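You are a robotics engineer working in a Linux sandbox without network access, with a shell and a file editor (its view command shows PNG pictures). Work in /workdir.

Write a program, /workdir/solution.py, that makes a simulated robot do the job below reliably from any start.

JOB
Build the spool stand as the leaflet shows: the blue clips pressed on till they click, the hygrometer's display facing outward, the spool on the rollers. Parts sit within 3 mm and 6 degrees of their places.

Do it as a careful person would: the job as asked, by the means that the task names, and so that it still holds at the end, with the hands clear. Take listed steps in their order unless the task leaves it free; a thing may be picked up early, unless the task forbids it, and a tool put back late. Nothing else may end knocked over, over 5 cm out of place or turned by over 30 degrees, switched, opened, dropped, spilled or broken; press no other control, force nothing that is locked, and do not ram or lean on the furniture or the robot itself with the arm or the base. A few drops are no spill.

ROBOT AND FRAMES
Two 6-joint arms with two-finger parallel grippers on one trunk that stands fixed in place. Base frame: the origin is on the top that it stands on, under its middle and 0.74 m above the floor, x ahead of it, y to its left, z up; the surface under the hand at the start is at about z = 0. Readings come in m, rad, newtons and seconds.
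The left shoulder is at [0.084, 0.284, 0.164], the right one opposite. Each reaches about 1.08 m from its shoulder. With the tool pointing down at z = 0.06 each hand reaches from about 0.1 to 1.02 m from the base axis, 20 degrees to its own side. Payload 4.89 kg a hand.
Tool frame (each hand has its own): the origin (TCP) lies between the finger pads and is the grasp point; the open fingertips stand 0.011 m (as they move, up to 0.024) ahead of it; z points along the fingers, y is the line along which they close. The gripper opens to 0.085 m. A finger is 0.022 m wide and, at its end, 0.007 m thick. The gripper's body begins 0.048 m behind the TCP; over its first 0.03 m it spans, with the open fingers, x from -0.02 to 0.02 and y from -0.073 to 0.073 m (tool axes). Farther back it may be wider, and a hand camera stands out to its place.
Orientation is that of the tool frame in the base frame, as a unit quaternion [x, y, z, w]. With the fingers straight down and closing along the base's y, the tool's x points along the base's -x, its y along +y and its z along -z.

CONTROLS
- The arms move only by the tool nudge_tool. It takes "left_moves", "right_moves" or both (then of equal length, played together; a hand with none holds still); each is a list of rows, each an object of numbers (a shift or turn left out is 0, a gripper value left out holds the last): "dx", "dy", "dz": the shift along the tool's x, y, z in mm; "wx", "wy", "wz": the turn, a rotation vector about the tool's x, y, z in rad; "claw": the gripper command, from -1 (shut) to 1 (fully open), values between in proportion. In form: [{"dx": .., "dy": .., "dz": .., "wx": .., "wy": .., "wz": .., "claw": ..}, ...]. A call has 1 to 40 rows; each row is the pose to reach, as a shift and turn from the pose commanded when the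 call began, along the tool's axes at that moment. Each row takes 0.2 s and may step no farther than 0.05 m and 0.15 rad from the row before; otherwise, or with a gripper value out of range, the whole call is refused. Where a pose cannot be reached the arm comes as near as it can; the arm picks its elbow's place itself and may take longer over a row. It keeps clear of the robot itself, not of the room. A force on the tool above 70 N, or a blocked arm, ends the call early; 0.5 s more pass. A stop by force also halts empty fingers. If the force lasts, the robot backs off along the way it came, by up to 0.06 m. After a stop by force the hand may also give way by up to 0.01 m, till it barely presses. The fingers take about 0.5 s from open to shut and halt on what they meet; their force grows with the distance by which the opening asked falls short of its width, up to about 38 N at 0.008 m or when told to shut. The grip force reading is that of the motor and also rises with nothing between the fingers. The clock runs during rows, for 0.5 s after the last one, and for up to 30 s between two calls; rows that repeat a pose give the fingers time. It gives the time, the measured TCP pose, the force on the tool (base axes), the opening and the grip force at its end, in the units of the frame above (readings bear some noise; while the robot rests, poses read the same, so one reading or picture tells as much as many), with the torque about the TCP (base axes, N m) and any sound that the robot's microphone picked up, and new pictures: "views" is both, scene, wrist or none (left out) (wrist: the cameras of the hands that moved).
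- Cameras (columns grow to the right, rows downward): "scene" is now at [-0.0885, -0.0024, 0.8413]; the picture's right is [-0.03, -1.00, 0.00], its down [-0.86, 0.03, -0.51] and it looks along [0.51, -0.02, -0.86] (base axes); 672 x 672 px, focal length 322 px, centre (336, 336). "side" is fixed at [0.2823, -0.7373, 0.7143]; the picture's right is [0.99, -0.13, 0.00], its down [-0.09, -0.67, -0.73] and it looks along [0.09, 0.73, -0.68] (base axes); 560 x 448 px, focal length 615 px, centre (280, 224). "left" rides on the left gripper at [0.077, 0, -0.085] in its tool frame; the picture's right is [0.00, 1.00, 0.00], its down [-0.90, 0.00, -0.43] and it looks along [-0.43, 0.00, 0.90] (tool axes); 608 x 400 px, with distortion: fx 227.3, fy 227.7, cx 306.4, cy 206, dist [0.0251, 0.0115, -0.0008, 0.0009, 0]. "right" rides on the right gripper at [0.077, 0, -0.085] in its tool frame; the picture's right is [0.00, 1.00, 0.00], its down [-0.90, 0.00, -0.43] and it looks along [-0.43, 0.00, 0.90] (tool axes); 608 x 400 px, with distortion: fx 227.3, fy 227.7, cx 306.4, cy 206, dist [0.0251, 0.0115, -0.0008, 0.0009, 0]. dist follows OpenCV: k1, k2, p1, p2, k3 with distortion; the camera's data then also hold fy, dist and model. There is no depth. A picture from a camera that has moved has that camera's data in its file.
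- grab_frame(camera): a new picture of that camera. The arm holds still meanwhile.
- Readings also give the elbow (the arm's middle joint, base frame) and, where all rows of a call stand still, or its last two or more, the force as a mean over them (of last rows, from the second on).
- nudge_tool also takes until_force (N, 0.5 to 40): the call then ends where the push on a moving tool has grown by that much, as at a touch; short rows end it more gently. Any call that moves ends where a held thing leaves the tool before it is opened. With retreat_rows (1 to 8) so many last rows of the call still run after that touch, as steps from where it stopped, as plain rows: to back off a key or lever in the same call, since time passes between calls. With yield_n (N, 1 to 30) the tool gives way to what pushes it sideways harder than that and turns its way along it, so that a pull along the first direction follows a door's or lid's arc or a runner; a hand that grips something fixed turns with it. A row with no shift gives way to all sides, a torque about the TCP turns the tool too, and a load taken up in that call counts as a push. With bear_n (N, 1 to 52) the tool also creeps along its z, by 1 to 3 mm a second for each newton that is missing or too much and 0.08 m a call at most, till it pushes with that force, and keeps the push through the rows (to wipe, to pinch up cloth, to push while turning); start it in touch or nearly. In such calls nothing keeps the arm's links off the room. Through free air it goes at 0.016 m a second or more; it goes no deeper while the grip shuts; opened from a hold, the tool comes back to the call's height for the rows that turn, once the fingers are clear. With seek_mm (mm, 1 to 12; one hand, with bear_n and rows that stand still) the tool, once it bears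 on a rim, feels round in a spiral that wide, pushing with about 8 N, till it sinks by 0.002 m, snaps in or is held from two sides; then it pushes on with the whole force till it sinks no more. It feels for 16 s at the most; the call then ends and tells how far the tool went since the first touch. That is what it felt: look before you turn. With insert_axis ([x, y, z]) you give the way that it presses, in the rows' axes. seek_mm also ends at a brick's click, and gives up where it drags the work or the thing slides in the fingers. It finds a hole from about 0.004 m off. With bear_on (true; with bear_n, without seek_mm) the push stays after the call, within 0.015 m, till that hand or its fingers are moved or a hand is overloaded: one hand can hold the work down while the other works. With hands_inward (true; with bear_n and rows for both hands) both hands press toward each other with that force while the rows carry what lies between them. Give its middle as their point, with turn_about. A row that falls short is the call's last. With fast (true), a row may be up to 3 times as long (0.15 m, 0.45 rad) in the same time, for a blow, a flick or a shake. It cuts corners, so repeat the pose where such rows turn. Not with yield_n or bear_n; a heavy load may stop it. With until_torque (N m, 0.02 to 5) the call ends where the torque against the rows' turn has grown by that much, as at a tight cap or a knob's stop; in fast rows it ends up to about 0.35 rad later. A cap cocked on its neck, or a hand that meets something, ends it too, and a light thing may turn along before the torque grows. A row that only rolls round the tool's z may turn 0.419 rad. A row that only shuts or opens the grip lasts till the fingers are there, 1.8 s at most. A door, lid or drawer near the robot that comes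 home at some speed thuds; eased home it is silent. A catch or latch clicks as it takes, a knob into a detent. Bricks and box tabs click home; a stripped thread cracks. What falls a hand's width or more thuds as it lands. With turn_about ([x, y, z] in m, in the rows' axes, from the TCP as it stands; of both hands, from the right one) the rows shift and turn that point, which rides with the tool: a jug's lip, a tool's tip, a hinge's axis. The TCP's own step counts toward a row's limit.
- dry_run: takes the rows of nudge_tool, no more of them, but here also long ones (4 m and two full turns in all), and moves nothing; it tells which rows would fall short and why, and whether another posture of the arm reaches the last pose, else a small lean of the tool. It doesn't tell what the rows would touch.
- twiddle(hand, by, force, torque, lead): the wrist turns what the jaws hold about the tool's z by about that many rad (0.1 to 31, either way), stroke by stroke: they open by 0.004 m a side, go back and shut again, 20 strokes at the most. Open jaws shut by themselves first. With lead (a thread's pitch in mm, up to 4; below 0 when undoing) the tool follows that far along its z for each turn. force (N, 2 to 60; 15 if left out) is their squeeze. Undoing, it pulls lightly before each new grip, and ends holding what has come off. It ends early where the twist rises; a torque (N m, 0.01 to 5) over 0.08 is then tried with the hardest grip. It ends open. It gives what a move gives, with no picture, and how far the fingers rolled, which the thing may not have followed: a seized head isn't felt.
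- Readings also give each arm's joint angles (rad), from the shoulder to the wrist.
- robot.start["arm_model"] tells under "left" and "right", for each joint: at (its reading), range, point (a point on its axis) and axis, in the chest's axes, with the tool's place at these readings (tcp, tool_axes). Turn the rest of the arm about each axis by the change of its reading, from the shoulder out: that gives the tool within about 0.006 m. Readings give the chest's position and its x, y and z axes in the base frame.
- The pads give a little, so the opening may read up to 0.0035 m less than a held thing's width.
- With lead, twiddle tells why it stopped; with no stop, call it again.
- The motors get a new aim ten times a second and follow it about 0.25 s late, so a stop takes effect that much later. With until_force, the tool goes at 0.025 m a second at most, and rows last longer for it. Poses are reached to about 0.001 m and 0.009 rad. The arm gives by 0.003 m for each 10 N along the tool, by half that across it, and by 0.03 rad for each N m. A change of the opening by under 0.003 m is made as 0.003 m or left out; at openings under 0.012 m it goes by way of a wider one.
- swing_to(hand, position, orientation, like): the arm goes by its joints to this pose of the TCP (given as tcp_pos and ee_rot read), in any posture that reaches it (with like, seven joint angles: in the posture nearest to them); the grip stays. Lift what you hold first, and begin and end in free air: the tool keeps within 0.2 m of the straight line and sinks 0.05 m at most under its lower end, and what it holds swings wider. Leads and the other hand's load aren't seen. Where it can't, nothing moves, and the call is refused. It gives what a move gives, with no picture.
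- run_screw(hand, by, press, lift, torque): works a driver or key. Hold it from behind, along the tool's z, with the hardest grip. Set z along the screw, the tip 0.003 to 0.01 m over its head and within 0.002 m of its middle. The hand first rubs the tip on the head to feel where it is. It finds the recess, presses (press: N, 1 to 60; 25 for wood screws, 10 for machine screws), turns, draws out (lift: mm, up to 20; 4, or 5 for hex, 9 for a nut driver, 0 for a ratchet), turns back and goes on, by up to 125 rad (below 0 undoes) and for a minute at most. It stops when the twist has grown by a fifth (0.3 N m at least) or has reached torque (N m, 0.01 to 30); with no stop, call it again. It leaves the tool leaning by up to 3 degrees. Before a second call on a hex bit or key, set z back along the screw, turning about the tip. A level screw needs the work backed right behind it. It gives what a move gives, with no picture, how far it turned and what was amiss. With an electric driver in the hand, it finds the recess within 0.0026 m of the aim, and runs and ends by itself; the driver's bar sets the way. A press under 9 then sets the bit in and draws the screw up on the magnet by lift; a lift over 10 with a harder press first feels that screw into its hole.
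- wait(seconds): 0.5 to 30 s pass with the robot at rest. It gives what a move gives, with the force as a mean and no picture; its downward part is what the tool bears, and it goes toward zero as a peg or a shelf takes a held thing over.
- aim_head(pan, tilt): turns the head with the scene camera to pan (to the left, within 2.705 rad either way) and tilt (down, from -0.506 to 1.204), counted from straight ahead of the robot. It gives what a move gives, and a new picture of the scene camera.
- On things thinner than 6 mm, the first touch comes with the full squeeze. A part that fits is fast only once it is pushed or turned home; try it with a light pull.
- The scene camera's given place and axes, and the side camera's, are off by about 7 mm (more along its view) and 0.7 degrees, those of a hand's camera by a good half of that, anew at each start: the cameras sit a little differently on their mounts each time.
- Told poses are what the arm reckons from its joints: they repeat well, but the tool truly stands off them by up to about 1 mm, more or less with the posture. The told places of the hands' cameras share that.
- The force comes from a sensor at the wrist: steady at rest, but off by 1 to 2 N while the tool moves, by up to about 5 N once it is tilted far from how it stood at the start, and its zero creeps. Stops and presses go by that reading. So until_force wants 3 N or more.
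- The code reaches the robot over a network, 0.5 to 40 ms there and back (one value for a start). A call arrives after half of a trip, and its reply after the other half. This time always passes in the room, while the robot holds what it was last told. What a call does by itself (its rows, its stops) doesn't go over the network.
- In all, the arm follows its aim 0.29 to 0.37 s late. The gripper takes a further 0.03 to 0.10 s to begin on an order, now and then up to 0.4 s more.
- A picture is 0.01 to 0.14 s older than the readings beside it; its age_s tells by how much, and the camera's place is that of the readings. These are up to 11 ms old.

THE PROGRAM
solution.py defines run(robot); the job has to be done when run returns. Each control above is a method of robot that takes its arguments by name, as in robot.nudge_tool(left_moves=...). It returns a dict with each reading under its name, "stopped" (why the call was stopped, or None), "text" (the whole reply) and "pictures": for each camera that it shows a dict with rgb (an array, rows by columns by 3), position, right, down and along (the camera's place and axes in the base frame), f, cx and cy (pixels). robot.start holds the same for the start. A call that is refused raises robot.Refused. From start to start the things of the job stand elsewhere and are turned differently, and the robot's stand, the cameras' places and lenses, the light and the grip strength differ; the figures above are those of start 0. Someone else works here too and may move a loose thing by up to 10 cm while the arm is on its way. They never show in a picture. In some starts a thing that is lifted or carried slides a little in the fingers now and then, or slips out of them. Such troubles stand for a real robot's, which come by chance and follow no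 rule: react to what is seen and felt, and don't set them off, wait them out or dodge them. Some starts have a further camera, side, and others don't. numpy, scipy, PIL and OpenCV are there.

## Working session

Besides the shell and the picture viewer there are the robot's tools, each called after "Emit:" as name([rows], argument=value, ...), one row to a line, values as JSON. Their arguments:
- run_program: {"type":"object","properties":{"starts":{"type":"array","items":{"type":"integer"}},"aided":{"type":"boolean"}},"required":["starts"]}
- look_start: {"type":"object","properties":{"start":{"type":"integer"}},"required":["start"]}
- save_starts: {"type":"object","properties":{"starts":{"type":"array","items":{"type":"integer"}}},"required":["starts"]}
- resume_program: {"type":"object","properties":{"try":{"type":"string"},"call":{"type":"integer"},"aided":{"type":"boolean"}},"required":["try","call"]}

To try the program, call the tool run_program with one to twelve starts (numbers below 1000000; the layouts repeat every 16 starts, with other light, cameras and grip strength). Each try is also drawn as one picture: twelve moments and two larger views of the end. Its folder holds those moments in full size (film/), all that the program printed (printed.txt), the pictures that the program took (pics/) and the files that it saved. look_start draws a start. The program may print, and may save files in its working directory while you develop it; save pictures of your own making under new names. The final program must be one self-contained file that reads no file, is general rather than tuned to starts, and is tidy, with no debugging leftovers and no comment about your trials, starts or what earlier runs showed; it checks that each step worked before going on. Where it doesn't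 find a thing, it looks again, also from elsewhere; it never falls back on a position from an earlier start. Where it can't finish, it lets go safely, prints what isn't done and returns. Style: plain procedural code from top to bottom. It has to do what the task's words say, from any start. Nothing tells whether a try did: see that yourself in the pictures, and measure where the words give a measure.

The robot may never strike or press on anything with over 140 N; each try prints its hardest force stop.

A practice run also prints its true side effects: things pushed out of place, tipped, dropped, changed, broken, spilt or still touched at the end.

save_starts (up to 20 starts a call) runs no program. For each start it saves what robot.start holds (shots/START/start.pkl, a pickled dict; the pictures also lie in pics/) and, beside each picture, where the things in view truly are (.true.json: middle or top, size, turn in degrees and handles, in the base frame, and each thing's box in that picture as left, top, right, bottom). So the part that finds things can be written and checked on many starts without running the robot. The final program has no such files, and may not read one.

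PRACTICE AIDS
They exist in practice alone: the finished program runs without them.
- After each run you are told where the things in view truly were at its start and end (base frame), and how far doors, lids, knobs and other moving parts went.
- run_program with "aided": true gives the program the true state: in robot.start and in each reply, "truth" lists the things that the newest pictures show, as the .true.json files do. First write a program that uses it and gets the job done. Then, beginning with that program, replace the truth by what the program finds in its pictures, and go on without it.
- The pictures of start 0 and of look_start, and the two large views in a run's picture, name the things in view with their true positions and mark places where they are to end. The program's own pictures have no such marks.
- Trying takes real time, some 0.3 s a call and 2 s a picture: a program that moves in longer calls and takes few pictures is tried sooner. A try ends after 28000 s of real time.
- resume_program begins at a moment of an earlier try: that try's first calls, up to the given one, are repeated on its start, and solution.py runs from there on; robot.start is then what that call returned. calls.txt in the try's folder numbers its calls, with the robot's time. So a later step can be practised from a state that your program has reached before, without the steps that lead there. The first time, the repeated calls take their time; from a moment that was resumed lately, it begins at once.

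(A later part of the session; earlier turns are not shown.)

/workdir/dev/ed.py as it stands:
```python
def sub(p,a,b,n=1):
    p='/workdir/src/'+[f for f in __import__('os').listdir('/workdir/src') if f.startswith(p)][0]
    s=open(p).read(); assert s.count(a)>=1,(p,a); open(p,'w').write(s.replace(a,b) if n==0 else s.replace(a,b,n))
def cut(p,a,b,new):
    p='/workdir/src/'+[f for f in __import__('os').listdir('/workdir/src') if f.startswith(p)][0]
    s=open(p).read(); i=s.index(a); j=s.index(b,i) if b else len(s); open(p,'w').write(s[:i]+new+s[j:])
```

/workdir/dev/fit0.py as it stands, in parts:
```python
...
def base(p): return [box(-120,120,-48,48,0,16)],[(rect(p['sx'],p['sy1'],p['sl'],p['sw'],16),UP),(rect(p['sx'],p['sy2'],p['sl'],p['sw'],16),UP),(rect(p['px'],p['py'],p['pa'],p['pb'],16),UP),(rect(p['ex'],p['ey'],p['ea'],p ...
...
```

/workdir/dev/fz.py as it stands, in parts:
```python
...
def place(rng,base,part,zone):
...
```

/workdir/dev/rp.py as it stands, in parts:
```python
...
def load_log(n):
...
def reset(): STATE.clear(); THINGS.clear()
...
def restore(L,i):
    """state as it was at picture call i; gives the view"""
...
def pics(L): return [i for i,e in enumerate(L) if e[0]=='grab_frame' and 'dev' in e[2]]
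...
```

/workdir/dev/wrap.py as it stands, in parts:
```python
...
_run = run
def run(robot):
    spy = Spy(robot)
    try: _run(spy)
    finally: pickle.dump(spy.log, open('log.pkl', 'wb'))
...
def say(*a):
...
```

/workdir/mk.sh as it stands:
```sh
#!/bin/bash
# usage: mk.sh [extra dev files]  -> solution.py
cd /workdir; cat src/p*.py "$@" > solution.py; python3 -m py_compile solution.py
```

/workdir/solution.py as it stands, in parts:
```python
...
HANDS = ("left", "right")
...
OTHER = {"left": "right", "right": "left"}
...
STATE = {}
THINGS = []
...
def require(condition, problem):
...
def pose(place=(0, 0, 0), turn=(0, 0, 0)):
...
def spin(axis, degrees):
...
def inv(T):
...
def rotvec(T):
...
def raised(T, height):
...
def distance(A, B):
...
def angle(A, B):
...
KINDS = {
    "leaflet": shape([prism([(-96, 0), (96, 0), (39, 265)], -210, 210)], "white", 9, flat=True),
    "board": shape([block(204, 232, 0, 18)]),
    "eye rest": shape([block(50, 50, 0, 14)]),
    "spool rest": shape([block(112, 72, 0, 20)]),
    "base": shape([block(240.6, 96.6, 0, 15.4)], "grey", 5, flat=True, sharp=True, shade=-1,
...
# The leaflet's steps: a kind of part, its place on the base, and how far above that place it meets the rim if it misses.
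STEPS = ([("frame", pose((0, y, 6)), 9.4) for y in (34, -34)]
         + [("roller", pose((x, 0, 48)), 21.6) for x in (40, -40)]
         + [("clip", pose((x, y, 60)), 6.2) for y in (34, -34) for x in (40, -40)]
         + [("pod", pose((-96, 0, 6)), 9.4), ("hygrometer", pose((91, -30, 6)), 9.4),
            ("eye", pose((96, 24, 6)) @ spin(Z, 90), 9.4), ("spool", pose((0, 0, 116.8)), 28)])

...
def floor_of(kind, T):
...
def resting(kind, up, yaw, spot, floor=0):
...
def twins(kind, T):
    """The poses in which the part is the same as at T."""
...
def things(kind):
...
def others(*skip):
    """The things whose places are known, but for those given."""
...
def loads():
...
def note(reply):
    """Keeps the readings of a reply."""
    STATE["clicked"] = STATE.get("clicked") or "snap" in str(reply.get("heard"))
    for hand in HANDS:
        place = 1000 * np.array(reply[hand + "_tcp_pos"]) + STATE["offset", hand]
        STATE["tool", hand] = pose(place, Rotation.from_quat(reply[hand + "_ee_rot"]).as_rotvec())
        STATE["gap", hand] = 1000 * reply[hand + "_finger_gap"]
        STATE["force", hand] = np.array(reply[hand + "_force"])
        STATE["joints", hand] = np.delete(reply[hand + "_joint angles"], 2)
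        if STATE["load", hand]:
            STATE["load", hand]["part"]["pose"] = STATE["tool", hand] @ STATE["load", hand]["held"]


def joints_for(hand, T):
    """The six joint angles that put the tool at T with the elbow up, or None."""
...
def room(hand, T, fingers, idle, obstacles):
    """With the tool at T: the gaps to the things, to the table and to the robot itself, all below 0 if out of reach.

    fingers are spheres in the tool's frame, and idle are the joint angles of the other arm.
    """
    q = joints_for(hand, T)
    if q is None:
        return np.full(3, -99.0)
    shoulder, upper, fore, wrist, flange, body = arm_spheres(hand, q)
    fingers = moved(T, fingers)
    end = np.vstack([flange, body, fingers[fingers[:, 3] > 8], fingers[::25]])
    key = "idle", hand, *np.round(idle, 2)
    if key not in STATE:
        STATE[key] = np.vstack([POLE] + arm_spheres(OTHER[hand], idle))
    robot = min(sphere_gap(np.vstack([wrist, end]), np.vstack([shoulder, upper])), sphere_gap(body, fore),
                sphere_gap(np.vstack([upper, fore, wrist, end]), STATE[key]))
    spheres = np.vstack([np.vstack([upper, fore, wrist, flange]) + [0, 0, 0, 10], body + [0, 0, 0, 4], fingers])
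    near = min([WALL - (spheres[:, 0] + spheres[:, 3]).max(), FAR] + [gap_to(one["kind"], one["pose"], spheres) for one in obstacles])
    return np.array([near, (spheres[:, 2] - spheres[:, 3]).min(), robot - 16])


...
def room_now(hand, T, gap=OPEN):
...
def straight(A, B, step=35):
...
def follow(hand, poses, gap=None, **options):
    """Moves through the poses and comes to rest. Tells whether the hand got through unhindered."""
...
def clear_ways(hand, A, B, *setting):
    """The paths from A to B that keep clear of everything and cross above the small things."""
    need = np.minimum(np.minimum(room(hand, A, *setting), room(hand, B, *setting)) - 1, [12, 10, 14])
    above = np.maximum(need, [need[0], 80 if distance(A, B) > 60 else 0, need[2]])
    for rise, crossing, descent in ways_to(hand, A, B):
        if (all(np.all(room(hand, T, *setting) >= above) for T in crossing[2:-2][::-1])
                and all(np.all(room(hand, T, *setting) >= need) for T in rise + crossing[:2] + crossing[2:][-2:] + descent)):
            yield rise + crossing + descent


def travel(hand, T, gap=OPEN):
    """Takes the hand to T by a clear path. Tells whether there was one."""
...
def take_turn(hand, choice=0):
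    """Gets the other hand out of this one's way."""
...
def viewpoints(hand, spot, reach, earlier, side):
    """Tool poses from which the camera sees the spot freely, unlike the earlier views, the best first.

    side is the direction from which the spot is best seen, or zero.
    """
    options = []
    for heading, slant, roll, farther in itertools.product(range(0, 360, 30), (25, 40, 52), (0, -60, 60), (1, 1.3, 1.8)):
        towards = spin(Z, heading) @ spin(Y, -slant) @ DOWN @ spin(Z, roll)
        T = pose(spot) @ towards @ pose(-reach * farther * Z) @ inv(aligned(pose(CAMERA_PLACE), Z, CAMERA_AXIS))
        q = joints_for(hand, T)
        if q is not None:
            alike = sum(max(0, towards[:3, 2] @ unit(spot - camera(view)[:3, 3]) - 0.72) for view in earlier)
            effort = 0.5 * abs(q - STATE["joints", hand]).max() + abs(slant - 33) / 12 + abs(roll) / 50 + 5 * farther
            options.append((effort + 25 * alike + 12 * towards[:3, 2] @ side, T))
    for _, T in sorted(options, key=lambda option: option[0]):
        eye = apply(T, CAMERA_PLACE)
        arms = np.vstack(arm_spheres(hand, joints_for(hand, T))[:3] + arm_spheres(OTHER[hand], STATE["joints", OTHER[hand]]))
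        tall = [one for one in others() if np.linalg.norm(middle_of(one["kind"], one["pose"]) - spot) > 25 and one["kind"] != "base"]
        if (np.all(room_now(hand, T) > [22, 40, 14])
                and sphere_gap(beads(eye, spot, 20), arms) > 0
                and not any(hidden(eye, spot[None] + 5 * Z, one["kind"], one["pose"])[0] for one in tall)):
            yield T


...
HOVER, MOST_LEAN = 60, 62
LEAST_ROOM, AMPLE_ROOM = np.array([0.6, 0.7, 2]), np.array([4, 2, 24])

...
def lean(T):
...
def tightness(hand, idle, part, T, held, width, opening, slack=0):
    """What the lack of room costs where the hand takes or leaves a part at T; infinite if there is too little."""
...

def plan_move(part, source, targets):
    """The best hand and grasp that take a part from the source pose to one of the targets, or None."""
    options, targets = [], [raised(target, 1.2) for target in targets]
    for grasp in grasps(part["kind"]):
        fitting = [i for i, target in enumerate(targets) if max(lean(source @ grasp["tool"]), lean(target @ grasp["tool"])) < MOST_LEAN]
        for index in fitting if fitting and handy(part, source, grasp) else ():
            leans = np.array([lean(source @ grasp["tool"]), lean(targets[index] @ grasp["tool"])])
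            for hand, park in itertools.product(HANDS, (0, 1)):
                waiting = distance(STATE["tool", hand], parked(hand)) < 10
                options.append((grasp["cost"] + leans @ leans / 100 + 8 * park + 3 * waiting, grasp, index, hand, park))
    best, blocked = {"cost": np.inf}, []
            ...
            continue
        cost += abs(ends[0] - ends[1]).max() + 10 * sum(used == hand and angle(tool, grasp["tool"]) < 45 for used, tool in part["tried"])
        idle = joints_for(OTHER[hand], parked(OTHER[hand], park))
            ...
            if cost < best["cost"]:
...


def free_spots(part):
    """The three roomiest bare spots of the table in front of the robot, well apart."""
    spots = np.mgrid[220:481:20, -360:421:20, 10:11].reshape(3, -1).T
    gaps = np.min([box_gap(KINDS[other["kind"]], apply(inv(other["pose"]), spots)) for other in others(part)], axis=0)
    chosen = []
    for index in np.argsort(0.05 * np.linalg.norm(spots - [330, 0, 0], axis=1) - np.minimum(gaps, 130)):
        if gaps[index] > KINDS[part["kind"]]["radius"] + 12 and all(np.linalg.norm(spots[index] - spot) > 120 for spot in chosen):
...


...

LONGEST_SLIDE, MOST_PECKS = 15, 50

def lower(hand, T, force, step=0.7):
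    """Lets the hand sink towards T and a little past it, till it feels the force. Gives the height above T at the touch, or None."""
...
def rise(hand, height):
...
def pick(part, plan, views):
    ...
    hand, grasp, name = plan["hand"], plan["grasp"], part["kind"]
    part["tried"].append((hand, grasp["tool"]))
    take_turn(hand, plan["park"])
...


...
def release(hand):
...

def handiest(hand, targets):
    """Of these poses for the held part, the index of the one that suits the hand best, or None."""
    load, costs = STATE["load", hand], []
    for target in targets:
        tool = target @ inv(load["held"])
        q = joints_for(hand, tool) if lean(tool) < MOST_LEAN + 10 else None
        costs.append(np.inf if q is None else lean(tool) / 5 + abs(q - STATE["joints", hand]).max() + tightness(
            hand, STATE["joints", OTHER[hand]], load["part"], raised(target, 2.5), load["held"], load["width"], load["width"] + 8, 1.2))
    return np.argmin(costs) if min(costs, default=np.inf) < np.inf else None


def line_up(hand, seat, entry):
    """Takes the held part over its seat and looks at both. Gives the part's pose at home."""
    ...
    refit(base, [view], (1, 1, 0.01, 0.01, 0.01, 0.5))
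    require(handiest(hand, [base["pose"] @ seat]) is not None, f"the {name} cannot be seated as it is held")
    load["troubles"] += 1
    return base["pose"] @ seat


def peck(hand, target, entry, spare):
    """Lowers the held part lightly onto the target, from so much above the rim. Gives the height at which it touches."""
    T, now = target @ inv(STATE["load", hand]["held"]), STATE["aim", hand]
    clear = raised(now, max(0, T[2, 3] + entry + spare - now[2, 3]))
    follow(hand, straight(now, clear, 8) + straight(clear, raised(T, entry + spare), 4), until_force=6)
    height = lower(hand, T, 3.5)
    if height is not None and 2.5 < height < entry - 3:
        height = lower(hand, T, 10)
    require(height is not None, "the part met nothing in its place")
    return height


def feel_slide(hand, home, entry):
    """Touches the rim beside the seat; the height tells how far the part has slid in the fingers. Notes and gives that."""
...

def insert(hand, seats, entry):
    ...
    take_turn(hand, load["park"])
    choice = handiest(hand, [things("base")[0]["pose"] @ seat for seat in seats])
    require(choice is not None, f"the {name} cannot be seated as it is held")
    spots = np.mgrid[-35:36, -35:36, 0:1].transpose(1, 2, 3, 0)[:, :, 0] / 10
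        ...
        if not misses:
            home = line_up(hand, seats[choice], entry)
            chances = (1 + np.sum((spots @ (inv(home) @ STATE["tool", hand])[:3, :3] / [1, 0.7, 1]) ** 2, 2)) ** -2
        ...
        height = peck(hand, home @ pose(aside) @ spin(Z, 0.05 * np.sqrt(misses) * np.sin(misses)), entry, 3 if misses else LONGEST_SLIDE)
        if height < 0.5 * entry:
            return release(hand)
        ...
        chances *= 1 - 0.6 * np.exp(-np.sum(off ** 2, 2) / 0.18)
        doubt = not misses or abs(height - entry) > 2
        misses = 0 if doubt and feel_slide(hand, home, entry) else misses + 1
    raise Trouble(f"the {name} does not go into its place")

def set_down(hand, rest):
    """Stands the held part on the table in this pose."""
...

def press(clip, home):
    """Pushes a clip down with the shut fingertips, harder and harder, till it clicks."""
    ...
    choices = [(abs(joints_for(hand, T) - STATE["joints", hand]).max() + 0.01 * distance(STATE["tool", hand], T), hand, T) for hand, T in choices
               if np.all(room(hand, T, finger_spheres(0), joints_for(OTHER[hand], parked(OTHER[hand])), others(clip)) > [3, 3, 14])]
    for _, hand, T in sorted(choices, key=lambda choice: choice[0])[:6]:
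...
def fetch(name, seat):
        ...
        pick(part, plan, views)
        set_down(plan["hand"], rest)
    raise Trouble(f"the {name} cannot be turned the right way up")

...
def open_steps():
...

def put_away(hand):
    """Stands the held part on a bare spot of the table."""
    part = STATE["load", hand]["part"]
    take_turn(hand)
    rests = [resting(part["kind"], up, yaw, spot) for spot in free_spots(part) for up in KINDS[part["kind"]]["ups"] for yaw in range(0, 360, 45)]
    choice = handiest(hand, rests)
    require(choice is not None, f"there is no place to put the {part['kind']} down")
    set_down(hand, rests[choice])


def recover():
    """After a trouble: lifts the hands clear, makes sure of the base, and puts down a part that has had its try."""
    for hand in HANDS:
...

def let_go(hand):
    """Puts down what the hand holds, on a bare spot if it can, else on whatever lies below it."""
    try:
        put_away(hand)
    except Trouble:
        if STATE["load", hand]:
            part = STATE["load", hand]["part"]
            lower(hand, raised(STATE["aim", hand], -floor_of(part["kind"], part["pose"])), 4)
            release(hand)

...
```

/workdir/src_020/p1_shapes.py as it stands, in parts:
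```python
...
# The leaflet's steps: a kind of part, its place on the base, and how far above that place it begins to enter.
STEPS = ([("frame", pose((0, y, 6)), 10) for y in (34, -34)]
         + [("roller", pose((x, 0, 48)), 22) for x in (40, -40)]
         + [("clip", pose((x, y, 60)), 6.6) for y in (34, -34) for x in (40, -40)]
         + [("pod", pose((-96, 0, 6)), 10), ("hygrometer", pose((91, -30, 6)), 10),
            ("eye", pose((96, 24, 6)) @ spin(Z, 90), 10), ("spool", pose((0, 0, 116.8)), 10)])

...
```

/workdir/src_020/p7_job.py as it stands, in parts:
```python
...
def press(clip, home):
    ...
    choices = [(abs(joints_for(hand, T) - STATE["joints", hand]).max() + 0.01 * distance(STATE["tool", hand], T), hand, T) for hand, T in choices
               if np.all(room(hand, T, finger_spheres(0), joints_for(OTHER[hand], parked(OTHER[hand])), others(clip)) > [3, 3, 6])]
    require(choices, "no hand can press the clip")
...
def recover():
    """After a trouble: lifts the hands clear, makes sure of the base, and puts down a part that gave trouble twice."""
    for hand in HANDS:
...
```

```bash
cd /workdir && cat > /tmp/e4.py <<'E'
exec(open('/workdir/dev/ed.py').read())
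sub('p3','robot - 16])','robot - 26])')
sub('p6','np.array([4, 2, 24])','np.array([4, 2, 16])')
sub('p3','- 1, [12, 10, 14])','- 1, [12, 10, 12])')
sub('p5','room_now(hand, T) > [22, 40, 14]','room_now(hand, T) > [22, 40, 12]')
sub('p7','others(clip)) > [3, 3, 14])]','others(clip)) > [3, 3, 6])]')
sub('p1','6)), 9.4) for y','6)), 10) for y'); sub('p1','48)), 21.6)','48)), 22)'); sub('p1','60)), 6.2)','60)), 6.6)')
sub('p1','''6)), 9.4), ("hygrometer", pose((91, -30, 6)), 9.4),''','''6)), 10), ("hygrometer", pose((91, -30, 6)), 10),'''); sub('p1','spin(Z, 90), 9.4)','spin(Z, 90), 10)')
sub('p7','if height < 0.5 * entry:','if height < 0.48 * entry:')
sub('p7','abs(height - entry) > 2\n','not -3 < height - entry < 1.5\n')
sub('p7','    load["troubles"] += 1\n    return base','    return base')
sub('p7','LONGEST_SLIDE, MOST_PECKS = 15, 50','LONGEST_SLIDE, MOST_PECKS = 15, 40')
sub('p7','puts down a part that has had its try','puts down a part that gave trouble twice')
# grasps that were tried
sub('p7','part["tried"].append((hand, grasp["tool"]))','part["tried"].append((hand, grasp["tool"], part["pose"] @ grasp["tool"]))')
sub('p6','10 * sum(used == hand and angle(tool, grasp["tool"]) < 45 for used, tool in part["tried"])','repeating(part, hand, grasp, source)')
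sub('p6','def plan_move(','''def repeating(part, hand, grasp, source):
    """What it costs that grasps like this one were tried before; infinite after two tries in this very place."""
    T = source @ grasp["tool"]
    alike = [U for used, tool, U in part["tried"] if used == hand and angle(tool, grasp["tool"]) < 45]
    return np.inf if sum(distance(T, U) < 25 and angle(T, U) < 25 for U in alike) > 1 else 10 * len(alike)


def plan_move(''')
sub('p6','np.mgrid[220:481:20, -360:421:20, 10:11]','np.mgrid[180:521:20, -460:521:20, 10:11]')
sub('p6','0.05 * np.linalg.norm(spots - [330, 0, 0], axis=1)','0.12 * np.linalg.norm((spots - [350, 0, 0]) * [2, 1, 0], axis=1)')
cut('p7','def handiest(','def line_up(','''def handiest(hand, targets):
    """Those of these poses that the hand can give the part that it holds, by their indices, the handiest first."""
    load, costs = STATE["load", hand], []
    for target in targets:
        tool = target @ inv(load["held"])
        q = joints_for(hand, tool) if lean(tool) < MOST_LEAN + 10 else None
        costs.append(np.inf if q is None else lean(tool) / 5 + abs(q - STATE["joints", hand]).max() + tightness(
            hand, STATE["joints", OTHER[hand]], load["part"], raised(target, 2.5), load["held"], load["width"], load["width"] + 8, 1.2))
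    return [index for index in np.argsort(costs) if costs[index] < np.inf]


''')
sub('p7','require(handiest(hand, [base["pose"] @ seat]) is not None,','require(handiest(hand, [base["pose"] @ seat]),')
sub('p7','''    choice = handiest(hand, [things("base")[0]["pose"] @ seat for seat in seats])
    require(choice is not None, f''','''    choices = handiest(hand, [things("base")[0]["pose"] @ seat for seat in seats])
    require(choices, f''')
sub('p7','line_up(hand, seats[choice], entry)','line_up(hand, seats[choices[0]], entry)')
cut('p7','def set_down(','def press(','''def set_down(hand, rests):
    """Stands the held part on the table, in the handiest of these poses that it can get to. Tells whether there was one."""
    load = STATE["load", hand]
    for index in handiest(hand, rests)[:12]:
        T = rests[index] @ inv(load["held"])
        if travel(hand, raised(T, 30)):
            follow(hand, straight(STATE["aim", hand], raised(T, LONGEST_SLIDE + 3), 4), until_force=5)
            height = lower(hand, T, 3.5)
            require(height is None or height < LONGEST_SLIDE, f"something is in the way of the {load['part']['kind']}")
            release(hand)
            return True
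    return False


''')
sub('p7','        set_down(plan["hand"], rest)\n','        require(set_down(plan["hand"], [rest]) or put_away(plan["hand"]), f"the {name} cannot be put down")\n')
cut('p7','def put_away(','def recover(','''def put_away(hand):
    """Stands the held part on a bare spot of the table. Tells whether it could."""
    part = STATE["load", hand]["part"]
    take_turn(hand)
    ways = itertools.product(free_spots(part), KINDS[part["kind"]]["ups"], range(0, 360, 45))
    return set_down(hand, [resting(part["kind"], up, yaw, spot) for spot, up, yaw in ways])


''')
cut('p7','def let_go(','def run(','''def let_go(hand):
    """Puts down what the hand holds, on a bare spot if it can, else on whatever lies below it."""
    if STATE["load", hand] and not put_away(hand):
        part = STATE["load", hand]["part"]
        lower(hand, raised(STATE["aim", hand], -floor_of(part["kind"], part["pose"])), 4)
        release(hand)


''')
sub('p7','''            if STATE["load", hand]:
                let_go(hand)
''','''            let_go(hand)
''')
cut('p7','def peck(','def feel_slide(','''def peck(hand, target, entry, spare):
    """Lowers the held part lightly onto the target, from so much above the rim. Gives the height at which it touches."""
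    T, now = target @ inv(STATE["load", hand]["held"]), STATE["aim", hand]
    clear, above = raised(now, max(0, T[2, 3] + entry + spare - now[2, 3])), raised(T, entry + spare)
    # The wrist sticks at very small turns, so it comes to its pose from a larger one.
    twist = [above @ spin(Z, np.copysign(1.5, rotvec(inv(above) @ now)[2]))] * 2
    follow(hand, straight(now, clear, 8) + straight(clear, above, 4) + twist + [above], until_force=6)
    height = lower(hand, T, 3.5)
    require(height is not None, "the part met nothing in its place")
    return (lower(hand, T, 10) or 0) if 2.5 < height < entry - 1.3 else height


''')
E
python3 /tmp/e4.py
cat > dev/mkres.py <<'E'
# usage: mkres.py RUNDIR CALL BODY.py  -> solution.py that goes on from that picture call
import sys,pickle,base64,subprocess,zlib
exec(open('/workdir/dev/rp.py').read())
L=load_log(sys.argv[1]); i=int(sys.argv[2]); reset(); restore(L,pics(L)[0]); restore(L,i)
for t in THINGS: t['seat']=None if t['seat'] is None else [k for k,x in enumerate(STEPS) if x[1] is t['seat']][0]; t['tried']=[]
blob=base64.b64encode(zlib.compress(pickle.dumps(({k:v for k,v in STATE.items() if k[0] in('mount','offset','load','calibrated','wood','foot','range')},THINGS)))).decode()
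open('/tmp/res.py','w').write(f'''
import base64,zlib
def _run(robot):
    st,th=pickle.loads(zlib.decompress(base64.b64decode("{blob}")))
    STATE.clear(); STATE.update(st); THINGS[:]=th; STATE['robot']=robot
    for t in THINGS: t['seat']=None if t['seat'] is None else STEPS[t['seat']][1]
    note(robot.wait(seconds=0.5))
    for h in HANDS: STATE['aim',h]=STATE['tool',h]
    body()
'''+open(sys.argv[3]).read())
subprocess.run(['/workdir/mk.sh','dev/wrap.py','/tmp/res.py'])
E
cat > /tmp/body.py <<'E'
def body():
    h='left'; load=STATE['load',h]; name,seat,entry=open_steps()[0]; seats=twins(name,seat)
    seat=seats[handiest(h,[things('base')[0]['pose']@s for s in seats])[0]]
    home=line_up(h,seat,entry); spots = np.mgrid[-35:36, -35:36, 0:1].transpose(1, 2, 3, 0)[:, :, 0] / 10; rng=np.random.default_rng(0)
    for n in range(45):
        aside=np.array([rng.uniform(-1,1.5),rng.uniform(-.9,.5),0]); yaw=rng.choice([-.3,0,.3]); k=len(STATE['robot'].log)
        z=peck(h,home@pose(aside)@spin(Z,yaw),entry,3); P=inv(home)@load['part']['pose']
        R=[e[2] for e in STATE['robot'].log[k:]]; 
        tq=inv(home)[:3,:3]@(np.array(R[-1][h+'_ft_torque'])-R[0][h+'_ft_torque']); f=inv(home)[:3,:3]@(np.array(R[-1][h+'_force'])-R[0][h+'_force'])
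        say('PECK',aside[:2].round(1),yaw,'->',P[:2,3].round(1),round(np.degrees(rotvec(P)[2]),2),round(z,1),len(R),f.round(1),tq.round(2))
        if z<4: rise(h,14)
E
python3 dev/mkres.py runs/021_start15 164 /tmp/body.py
```

```text
(no output)
```

Emit:
resume_program(try="021_start15", call=164, aided=true)

```text
start 15: the program ran to its end; ended at 549 s after 116 calls; force stops 0; side effects: ss cheek1 is still touched; picture: runs/022_start15/film.png
truly, at the start (base frame, m): stand base middle [0.401, -0.032, 0.008], turned -126.0 degrees; orange side frame middle [0.426, 0.313, 0.033], turned -82.0 degrees; white roller middle [0.351, 0.341, 0.026], turned -82.0 degrees; orange side frame middle [0.472, 0.32, 0.033], turned -82.0 degrees; white roller middle [0.363, 0.262, 0.026], turned -82.0 degrees; green desiccant pod middle [0.189, -0.123, 0.022], turned -120.0 degrees; black hygrometer middle [0.222, -0.066, 0.019], turned -14.0 degrees; yellow filament eye middle [0.235, -0.362, 0.04], turned -94.0 degrees; small sample spool middle [0.404, -0.278, 0.084], turned -91.0 degrees; blue axle clip middle [0.395, 0.125, 0.006], turned -60.0 degrees; blue axle clip middle [0.195, 0.434, 0.006], turned -102.0 degrees; blue axle clip middle [0.225, 0.126, 0.006], turned 71.0 degrees; blue axle clip middle [0.258, 0.044, 0.006], turned -18.0 degrees; leaflet middle [0.641, 0.01, 0.133], turned -87.0 degrees; parts board middle [0.375, 0.305, 0.009], turned -82.0 degrees; spool rest middle [0.404, -0.276, 0.01], turned -91.0 degrees
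truly, at the end (base frame, m): stand base middle [0.4, -0.031, 0.008], turned -126.0 degrees; orange side frame middle [0.428, -0.051, 0.033], turned -126.0 degrees; white roller middle [0.351, 0.341, 0.026], turned -82.0 degrees; orange side frame middle [0.372, -0.011, 0.047], turned -126.0 degrees; white roller middle [0.363, 0.262, 0.026], turned -82.0 degrees; green desiccant pod middle [0.189, -0.123, 0.022], turned -120.0 degrees; black hygrometer middle [0.222, -0.066, 0.019], turned -14.0 degrees; yellow filament eye middle [0.235, -0.362, 0.04], turned -94.0 degrees; small sample spool middle [0.404, -0.278, 0.084], turned -91.0 degrees; blue axle clip middle [0.395, 0.125, 0.006], turned -60.0 degrees; blue axle clip middle [0.195, 0.434, 0.006], turned -102.0 degrees; blue axle clip middle [0.225, 0.126, 0.006], turned 71.0 degrees; blue axle clip middle [0.258, 0.044, 0.006], turned -18.0 degrees; leaflet middle [0.641, 0.01, 0.133], turned -87.0 degrees; spool rest middle [0.404, -0.276, 0.01], turned -91.0 degrees; parts board middle [0.374, 0.305, 0.009], turned -82.0 degrees
```

```bash
cd /workdir && grep PECK runs/022_start15/dev.txt | head -60; cat mk.sh; wc -l src/*.py
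```

```text
6 PECK [ 0.6 -0.5] -0.3 -> [0.6 0.2] -0.12 -0.1 2 [-0.9  0.1  1.3] [-0.04 -0.15  0.02]
9 PECK [-1.   0.2] -0.3 -> [-0.7 -0. ] -0.12 9.3 2 [ 1.5 -0.2  1.3] [ 0.04  0.05 -0.  ]
11 PECK [ 1.3 -0.1] 0.3 -> [ 1.  -0.2] 0.29 9.1 2 [-0.2  0.3  1.1] [-0.07 -0.01 -0.01]
13 PECK [0.4 0.4] 0.3 -> [0.1 0.7] 0.55 9.8 2 [-0.9 -0.3  1.7] [ 0.05 -0.15  0.02]
15 PECK [ 1.  -0.9] 0.0 -> [ 0.5 -0.6] 0.39 8.9 2 [-0.1  0.1  0.3] [ 0.02 -0.01  0.01]
17 PECK [-0.9  0.1] 0.3 -> [-1.1  0.3] 0.39 10.0 2 [-0.1 -0.1  1.3] [ 0.03  0.05 -0.  ]
19 PECK [-0.6  0.3] -0.3 -> [-0.4  0.3] -0.12 9.3 2 [ 0.3 -0.2  1. ] [-0.03  0.04  0.03]
21 PECK [-0.3 -0.3] 0.0 -> [ 0.2 -0.4] 0.14 0.0 2 [-0.3 -0.2  1.7] [ 0.03 -0.07  0.  ]
24 PECK [-0.9 -0.7] -0.3 -> [-0.2 -0.8] -0.12 8.9 2 [0.1 0.5 0.4] [ 0.05 -0.03  0.04]
27 PECK [ 0.6 -0. ] 0.3 -> [ 0.6 -0.1] 0.39 0 3 [-0.3 -1.7  7.3] [-0.07 -0.15 -0.06]
30 PECK [-0.   0.5] 0.3 -> [-0.5  0.2] 0.14 9.2 2 [-0.3 -0.4  0.8] [-0.05 -0.09 -0.03]
32 PECK [0.7 0. ] 0.3 -> [ 0.7 -0.2] 0.39 8.9 2 [-0.8  0.4  0.5] [-0.07 -0.04  0.  ]
35 PECK [ 0.7 -0.4] 0.3 -> [ 0.7 -0.3] 0.29 0 3 [-0.4 -2.3  7.9] [-0.01 -0.29 -0.1 ]
38 PECK [ 0.8 -0.2] -0.3 -> [ 0.7 -0.2] 0.03 -0.1 2 [ 0.5 -0.1  1.1] [ 0.03 -0.    0.04]
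41 PECK [-0.2 -0.2] 0.3 -> [0.2 0. ] 0.29 -0.1 2 [-0.3 -0.5  0.8] [ 0.01 -0.09 -0.01]
44 PECK [ 1.3 -0.4] 0.3 -> [ 2.  -0.4] 0.14 9.6 2 [-0.3 -0.3  0.9] [ 0.06 -0.05  0.02]
46 PECK [ 0.4 -0.4] 0.3 -> [ 0.6 -0.3] 0.03 -0.1 2 [-0.   1.1  1.1] [-0.21  0.01  0.02]
49 PECK [-0.2 -0.4] 0.0 -> [ 0.  -0.2] 0.03 -0.1 2 [0.1 0.3 1.1] [-0.02  0.08 -0.01]
52 PECK [ 1.2 -0.6] 0.3 -> [ 0.9 -0.7] 0.24 9.1 2 [-1.  -0.3  0.4] [0.1  0.02 0.02]
54 PECK [-0.8  0.3] 0.0 -> [-0.2  0.2] 0.14 9.3 2 [0.4 1.  0.4] [-0.12 -0.1  -0.01]
56 PECK [ 1.  -0.6] 0.3 -> [ 0.9 -0.3] 0.24 8.9 2 [-0.2  0.3  1.2] [-0.03  0.11 -0.01]
58 PECK [-0.9 -0.4] 0.3 -> [-0.1 -0.3] 0.24 9.0 2 [0.8 0.3 1.2] [-0.   -0.03 -0.01]
60 PECK [-0.6 -0.3] 0.3 -> [-0.3 -0.3] 0.39 9.0 2 [ 1.3 -0.1  1.3] [ 0.04  0.   -0.  ]
63 PECK [-0.4 -0.8] 0.3 -> [-0.3 -0.2] 0.14 0 3 [ 0.5 -2.   9. ] [0.13 0.42 0.08]
67 PECK [ 0.  -0.6] 0.3 -> [ 0.  -0.5] 0.39 0 3 [-0.8 -1.7  8. ] [-0.05 -0.51 -0.11]
70 PECK [ 0.5 -0.5] -0.3 -> [ 0.2 -0.5] -0.12 -0.4 2 [-0.5  0.1  1.5] [-0.01 -0.11  0.03]
73 PECK [ 0.7 -0.6] 0.3 -> [ 0.8 -0.4] 0.39 9.0 2 [-0.6  0.4  0.6] [-0.15 -0.03 -0.02]
75 PECK [-0.1 -0.8] 0.3 -> [ 0.  -0.7] 0.39 -0.3 2 [0.6 0.2 1.4] [-0.03  0.03  0.01]
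78 PECK [0.6 0.4] 0.0 -> [1.  0.7] -0.12 9.7 2 [ 0.1 -0.   0.5] [0.04 0.   0.01]
80 PECK [ 1.4 -0.2] 0.0 -> [ 1.8 -0.1] -0.12 9.8 2 [-0.  -1.   1.5] [ 0.13 -0.02 -0.  ]
82 PECK [ 0.1 -0. ] 0.0 -> [-0.   0.5] -0.12 12.9 2 [-0.1  0.2  0.4] [ 0.01 -0.    0.01]
84 PECK [ 1.4 -0.3] 0.3 -> [1.6 0. ] 0.39 12.6 2 [ 0.3 -0.2  0.7] [ 0.01 -0.02 -0.01]
86 PECK [ 0.9 -0.2] 0.0 -> [ 0.2 -0.5] -0.12 11.6 2 [-0.8  0.1  0.4] [-0.03 -0.03  0.04]
88 PECK [ 1.  -0.3] 0.0 -> [ 0.9 -0.3] -0.12 12.4 2 [-0.7 -1.1  0.2] [ 0.1  -0.02  0.02]
90 PECK [0.8 0.1] 0.3 -> [ 0.8 -0.4] 0.14 12.1 2 [-0.8 -0.4  0.4] [-0.01  0.    0.03]
92 PECK [-0.7  0.1] 0.3 -> [-0.3 -0.3] 0.14 11.6 2 [ 0.4 -0.3  1. ] [-0.03  0.   -0.02]
94 PECK [1.3 0.5] 0.3 -> [2.1 0.1] 0.39 12.5 2 [ 0.7 -0.1  1.2] [ 0.    0.01 -0.  ]
96 PECK [1.2 0.5] -0.3 -> [1.2 0.1] -0.48 12.7 2 [-0.1 -0.8 -0.5] [ 0.08 -0.01  0.02]
98 PECK [ 1.4 -0.7] 0.0 -> [ 1.7 -0.3] 0.03 12.2 2 [-0.4  0.1  0.4] [-0.02 -0.04  0.01]
100 PECK [1.2 0.3] 0.3 -> [ 0.6 -0.1] 0.14 12.2 2 [-0.3 -0.2  1. ] [-0.03 -0.03  0.  ]
103 PECK [ 0.2 -0.6] 0.3 -> [ 0.1 -0.4] 0.24 2.7 3 [0.  0.1 1.4] [-0.07 -0.03 -0.03]
106 PECK [ 1.3 -0.5] 0.3 -> [ 0.7 -0.6] 0.39 12.2 2 [-0.7 -0.4  0.3] [ 0.09  0.03 -0.  ]
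109 PECK [ 0.3 -0.3] -0.3 -> [ 0.1 -0.6] -0.38 2.6 3 [-0.  -0.5  0.2] [0.09 0.08 0.01]
112 PECK [-0.9  0.1] 0.3 -> [-0.2  0.1] 0.14 12.0 2 [0.6 0.5 0.5] [-0.07  0.04 -0.01]
115 PECK [ 0.5 -0.9] 0.3 -> [ 0.1 -0.7] 0.39 2.7 3 [-0.3 -0.3  1.6] [ 0.06  0.01 -0.  ]
#!/bin/bash
# usage: mk.sh [extra dev files]  -> solution.py
cd /workdir; cat src/p*.py "$@" > solution.py; python3 -m py_compile solution.py
   98 src/p0_head.py
  191 src/p1_shapes.py
  129 src/p2_arm.py
  216 src/p3_move.py
  395 src/p4_vision.py
  183 src/p5_look.py
  114 src/p6_plan.py
  306 src/p7_job.py
 1632 total
```

```bash
cd /workdir && cat src/p7_job.py
```

```text
# ---------------------------------------------------------------- handling parts

LONGEST_SLIDE, MOST_PECKS = 15, 40


def lower(hand, T, force, step=0.7):
    """Lets the hand sink towards T and a little past it, till it feels the force. Gives the height above T at the touch, or None."""
    top = STATE["aim", hand][2, 3] - T[2, 3]
    heights = np.linspace(top, -4, int(np.clip((top + 4) / step, 2, 38)))
    touched = send(hand, [raised(T, height) for height in [*heights[1:], -4, -4]], until_force=force)["stopped"]
    return STATE["tool", hand][2, 3] - T[2, 3] if touched else None


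def rise(hand, height):
    require(slide(hand, raised(STATE["aim", hand], height)), f"the {hand} hand cannot rise")


def refit(thing, views, freedom, least=0.35):
    """Corrects a thing's pose a little, provided that the last of the pictures bears it out."""
    T = refine(thing, thing["pose"], views, freedom, (3, 2, 1.5, 1.5))
    require(agreement(thing, T, views[-1:]) > least, f"the {thing['kind']} is not where it was")
    set_pose(thing, T)


def pick(part, plan, views):
    """Takes the part as planned and lifts it."""
    hand, grasp, name = plan["hand"], plan["grasp"], part["kind"]
    part["tried"].append((hand, grasp["tool"], part["pose"] @ grasp["tool"]))
    take_turn(hand, plan["park"])
    require(travel(hand, raised(part["pose"] @ grasp["tool"], HOVER), grasp["opening"]), f"there is no way to the {name}")
    views = [view for view in views if view["hand"] == hand] + [look(hand)]
    freedom = (2, 2, 0.05 if floor_of(name, part["pose"]) < 0.5 else 0.7, 0.01, 0.01, 2)
    refit(part, views, freedom)
    T = part["pose"] @ grasp["tool"]
    follow(hand, straight(STATE["aim", hand], raised(T, HOVER - 8)) + straight(raised(T, HOVER - 8), T, 4), until_force=5)
    require(distance(STATE["tool", hand], T) < 2.5, f"the fingers met something on the way to the {name}")
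    refit(part, views[-1:] + [look(hand)], freedom, 0.15)
    set_gap(hand, 0)
    if abs(STATE["gap", hand] + 0.5 - grasp["width"]) > 3:
        set_gap(hand, grasp["opening"])
        raise Trouble(f"the fingers did not close squarely on the {name}")
    held = inv(STATE["tool", hand]) @ part["pose"]
    held = aligned(held, grasp["axis"], Y * np.sign(held[1, :3] @ grasp["axis"]), grasp["point"])
    held = pose(-Y * apply(held, grasp["point"])) @ held
    STATE["load", hand] = {"part": part, "taken": held, "held": held, "width": grasp["width"], "park": plan["park"], "troubles": 0}
    STATE["clicked"] = False
    rise(hand, HOVER)


def refit_load(hand, view):
    """Finds how the part lies in the fingers now."""
    load, tool = STATE["load", hand], STATE["tool", hand]
    part, freedom = load["part"], (0.6, 0.4, 0.6, 0.2, 0.5, 0.2)
    fits = [refine(part, tool @ pose(aside * X) @ load["taken"], [view], freedom, (3, 3, 2, 1.5), tool[:3, :3]) for aside in (0, -1.5, 1.5)]
    part["pose"] = max(fits, key=lambda T: agreement(part, T, [view], 3) + 0.08 * (T is fits[0]))
    load["held"] = inv(tool) @ part["pose"]


def release(hand):
    load, STATE["load", hand] = STATE["load", hand], None
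    set_gap(hand, load["width"] + 8)
    rise(hand, HOVER - 15)


def handiest(hand, targets):
    """Those of these poses that the hand can give the part that it holds, by their indices, the handiest first."""
    load, costs = STATE["load", hand], []
    for target in targets:
        tool = target @ inv(load["held"])
        q = joints_for(hand, tool) if lean(tool) < MOST_LEAN + 10 else None
        costs.append(np.inf if q is None else lean(tool) / 5 + abs(q - STATE["joints", hand]).max() + tightness(
            hand, STATE["joints", OTHER[hand]], load["part"], raised(target, 2.5), load["held"], load["width"], load["width"] + 8, 1.2))
    return [index for index in np.argsort(costs) if costs[index] < np.inf]


def line_up(hand, seat, entry):
    """Takes the held part over its seat and looks at both. Gives the part's pose at home."""
    load, base = STATE["load", hand], things("base")[0]
    name = load["part"]["kind"]
    require(travel(hand, raised(base["pose"] @ seat @ inv(load["held"]), entry + 25)), f"there is no way to the {name}'s place")
    view = look(hand)
    refit_load(hand, view)
    refit(base, [view], (1, 1, 0.01, 0.01, 0.01, 0.5))
    require(handiest(hand, [base["pose"] @ seat]), f"the {name} cannot be seated as it is held")
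    return base["pose"] @ seat


def peck(hand, target, entry, spare):
    """Lowers the held part lightly onto the target, from so much above the rim. Gives the height at which it touches."""
    T, now = target @ inv(STATE["load", hand]["held"]), STATE["aim", hand]
    clear, above = raised(now, max(0, T[2, 3] + entry + spare - now[2, 3])), raised(T, entry + spare)
    # The wrist sticks at very small turns, so it comes to its pose from a larger one.
    twist = [above @ spin(Z, np.copysign(1.5, rotvec(inv(above) @ now)[2]))] * 2
    follow(hand, straight(now, clear, 8) + straight(clear, above, 4) + twist + [above], until_force=6)
    height = lower(hand, T, 3.5)
    require(height is not None, "the part met nothing in its place")
    return (lower(hand, T, 10) or 0) if 2.5 < height < entry - 1.3 else height


def feel_slide(hand, home, entry):
    """Touches the rim beside the seat; the height tells how far the part has slid in the fingers. Notes and gives that."""
    load = STATE["load", hand]
    name = load["part"]["kind"]
    slid = peck(hand, home @ pose(4 * (X if name == "clip" else Y)), entry, LONGEST_SLIDE) - entry
    if abs(slid) < 1.6:
        return 0
    require(name != "clip" and -3 < slid < LONGEST_SLIDE, f"the {name} has slid in the fingers")
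    load["taken"] = load["held"] = pose(Z * slid / -STATE["tool", hand][2, 2]) @ load["taken"]
    return slid


def insert(hand, seats, entry):
    """Lowers the held part into its seat. Where it meets the rim instead, it tries the likeliest spot beside that."""
    load = STATE["load", hand]
    name, misses = load["part"]["kind"], 0
    take_turn(hand, load["park"])
    choices = handiest(hand, [things("base")[0]["pose"] @ seat for seat in seats])
    require(choices, f"the {name} cannot be seated as it is held")
    spots = np.mgrid[-35:36, -35:36, 0:1].transpose(1, 2, 3, 0)[:, :, 0] / 10
    for _ in range(MOST_PECKS):
        if not misses:
            home = line_up(hand, seats[choices[0]], entry)
            chances = (1 + np.sum((spots @ (inv(home) @ STATE["tool", hand])[:3, :3] / [1, 0.7, 1]) ** 2, 2)) ** -2
        aside = spots.reshape(-1, 3)[cv2.GaussianBlur(chances, (0, 0), 3).argmax()]
        height = peck(hand, home @ pose(aside) @ spin(Z, 0.05 * np.sqrt(misses) * np.sin(misses)), entry, 3 if misses else LONGEST_SLIDE)
        if height < 0.48 * entry:
            return release(hand)
        off = (spots - (inv(home) @ load["part"]["pose"])[:3, 3]) * [1, name != "clip", 0]
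        chances *= 1 - 0.6 * np.exp(-np.sum(off ** 2, 2) / 0.18)
        doubt = not misses or not -3 < height - entry < 1.5
        misses = 0 if doubt and feel_slide(hand, home, entry) else misses + 1
    raise Trouble(f"the {name} does not go into its place")


def set_down(hand, rests):
    """Stands the held part on the table, in the handiest of these poses that it can get to. Tells whether there was one."""
    load = STATE["load", hand]
    for index in handiest(hand, rests)[:12]:
        T = rests[index] @ inv(load["held"])
        if travel(hand, raised(T, 30)):
            follow(hand, straight(STATE["aim", hand], raised(T, LONGEST_SLIDE + 3), 4), until_force=5)
            height = lower(hand, T, 3.5)
            require(height is None or height < LONGEST_SLIDE, f"something is in the way of the {load['part']['kind']}")
            release(hand)
            return True
    return False


def press(clip, home):
    """Pushes a clip down with the shut fingertips, harder and harder, till it clicks."""
    place = apply(home, (0, 0, 12 + tip_depth(0)))
    choices = [(hand, pose(place) @ spin(Z, yaw) @ DOWN) for hand in HANDS for yaw in range(0, 360, 30)]
    choices = [(abs(joints_for(hand, T) - STATE["joints", hand]).max() + 0.01 * distance(STATE["tool", hand], T), hand, T) for hand, T in choices
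               if np.all(room(hand, T, finger_spheres(0), joints_for(OTHER[hand], parked(OTHER[hand])), others(clip)) > [3, 3, 6])]
    for _, hand, T in sorted(choices, key=lambda choice: choice[0])[:6]:
        take_turn(hand)
        if travel(hand, raised(T, 25), 0):
            break
    else:
        raise Trouble("no hand can press the clip")
    slide(hand, raised(T, 9))
    height = lower(hand, T, 4)
    require(height is not None and height < 4, "the clip does not sit in its notch")
    rest_force = STATE["force", hand][2]
    for depth in np.arange(3, 36, 2.5):
        if not STATE["clicked"] and STATE["force", hand][2] - rest_force < 52:
            send(hand, [raised(T, height - depth)] * 2, pressing=True)
    slide(hand, raised(T, 40))
    require(STATE["clicked"], "the clip did not click")


# ---------------------------------------------------------------- the job

def seated(part, home, views):
    """Whether the pictures show the part at home, a display facing outward."""
    name = part["kind"]
    home = raised(home, 1 if name == "clip" else 0)
    T = refine(part, home, views, (1, 1, 3, 2, 2, 2))
    if KINDS[name].get("display") and (right_way_round(part, T, views) is not T or sum(panel_votes(part, T, view).sum() for view in views) < 10):
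        return False
    return agreement(part, T, views) > GOOD_FIT and unlike(name, T, home) < 2.8


def fetch(name, seat):
    """Picks up a part for this seat and gives it. One that cannot be seated from where it lies is first put elsewhere."""
    base = things("base")[0]
    for _ in range(4):
        for thing in THINGS:
            if thing["pose"] is None and thing["seat"] is None:
                inspect(thing)
        part = min((part for part in things(name) if part["seat"] is None), key=lambda part: distance(part["pose"], base["pose"] @ seat))
        views = inspect(part)
        check_around(middle_of(name, part["pose"]), views)
        homes = [base["pose"] @ twin for twin in twins(name, seat)]
        if unlike(name, part["pose"], homes[0]) < 6 and seated(part, homes[0], views):
            return part
        plan = plan_move(part, part["pose"], homes)
        if plan:
            pick(part, plan, views)
            return part
        plan, rest = plan_detour(part, homes)
        require(plan, f"the {name} cannot be grasped where it lies")
        pick(part, plan, views)
        require(set_down(plan["hand"], [rest]) or put_away(plan["hand"]), f"the {name} cannot be put down")
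    raise Trouble(f"the {name} cannot be turned the right way up")


def do_step(name, seat, entry):
    base = things("base")[0]
    part = loads()[0] if loads() else fetch(name, seat)
    for hand in HANDS:
        if STATE["load", hand]:
            insert(hand, twins(name, seat), entry)
            home = base["pose"] @ seat
            views = close_views(name, home, 2) if KINDS[name].get("display") else [look(hand)]
            require(name == "clip" and STATE["clicked"] or seated(part, home, views), f"the {name} is not seen in its place")
    if name == "clip" and not STATE["clicked"]:
        press(part, base["pose"] @ seat)
    part["seat"], STATE["clicked"] = seat, False
    set_pose(base, base["pose"])


def open_steps():
    return [step for step in STEPS if not any(part["seat"] is step[1] for part in THINGS)]


def put_away(hand):
    """Stands the held part on a bare spot of the table. Tells whether it could."""
    part = STATE["load", hand]["part"]
    take_turn(hand)
    ways = itertools.product(free_spots(part), KINDS[part["kind"]]["ups"], range(0, 360, 45))
    return set_down(hand, [resting(part["kind"], up, yaw, spot) for spot, up, yaw in ways])


def recover():
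    """After a trouble: lifts the hands clear, makes sure of the base, and puts down a part that gave trouble twice."""
    for hand in HANDS:
        if room_now(hand, STATE["aim", hand], STATE["gap", hand])[:2].min() < 15:
            rise(hand, 45)
    for hand in HANDS:
        if STATE["load", hand]:
            STATE["load", hand]["troubles"] += 1
            inspect(things("base")[0])
            if STATE["load", hand]["troubles"] > 1:
                put_away(hand)


def review():
    """Looks at the stand from all round, and opens the steps again whose parts are gone from their places."""
    base = things("base")[0]
    spots = [apply(base["pose"], (x, 0, 40)) for x in (-40, 40, -40, 40)]
    views = look_at(hand_for(base["pose"][:3, 3]), spots, 250)
    if not views or is_gone(base, views):
        inspect(base)
    else:
        for part in riders(base):
            if is_gone(part, views) and not seated(part, part["pose"], close_views(part["kind"], part["pose"], 3)):
                lose(part)
    return not open_steps()


def build():
    """Takes the open steps in their order, and after a trouble gets back to a known state and goes on."""
    upset = False
    for _ in range(len(STEPS) + MOST_TROUBLES):
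        try:
            if upset:
                recover()
            upset = False
            if open_steps():
                do_step(*open_steps()[0])
            elif review():
                return
        except Trouble as problem:
            print("Trying again:", problem)
            upset = True


def let_go(hand):
    """Puts down what the hand holds, on a bare spot if it can, else on whatever lies below it."""
    if STATE["load", hand] and not put_away(hand):
        part = STATE["load", hand]["part"]
        lower(hand, raised(STATE["aim", hand], -floor_of(part["kind"], part["pose"])), 4)
        release(hand)


def run(robot):
    STATE.clear()
    STATE["robot"] = robot
    read_arms(robot.start)
    for _ in range(3):
        try:
            THINGS.clear()
            survey()
        except Trouble as problem:
            print("Looking again:", problem)
        else:
            build()
            break
    for hand in sorted(HANDS, key=lambda hand: not STATE["load", hand]):
        try:
            let_go(hand)
            take_turn(OTHER[hand])
        except Trouble as problem:
            print("Cannot clear the hands:", problem)
    print("Not done: " + ", ".join(name for name, _, _ in open_steps()) if open_steps() else "The spool stand is built.")
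```

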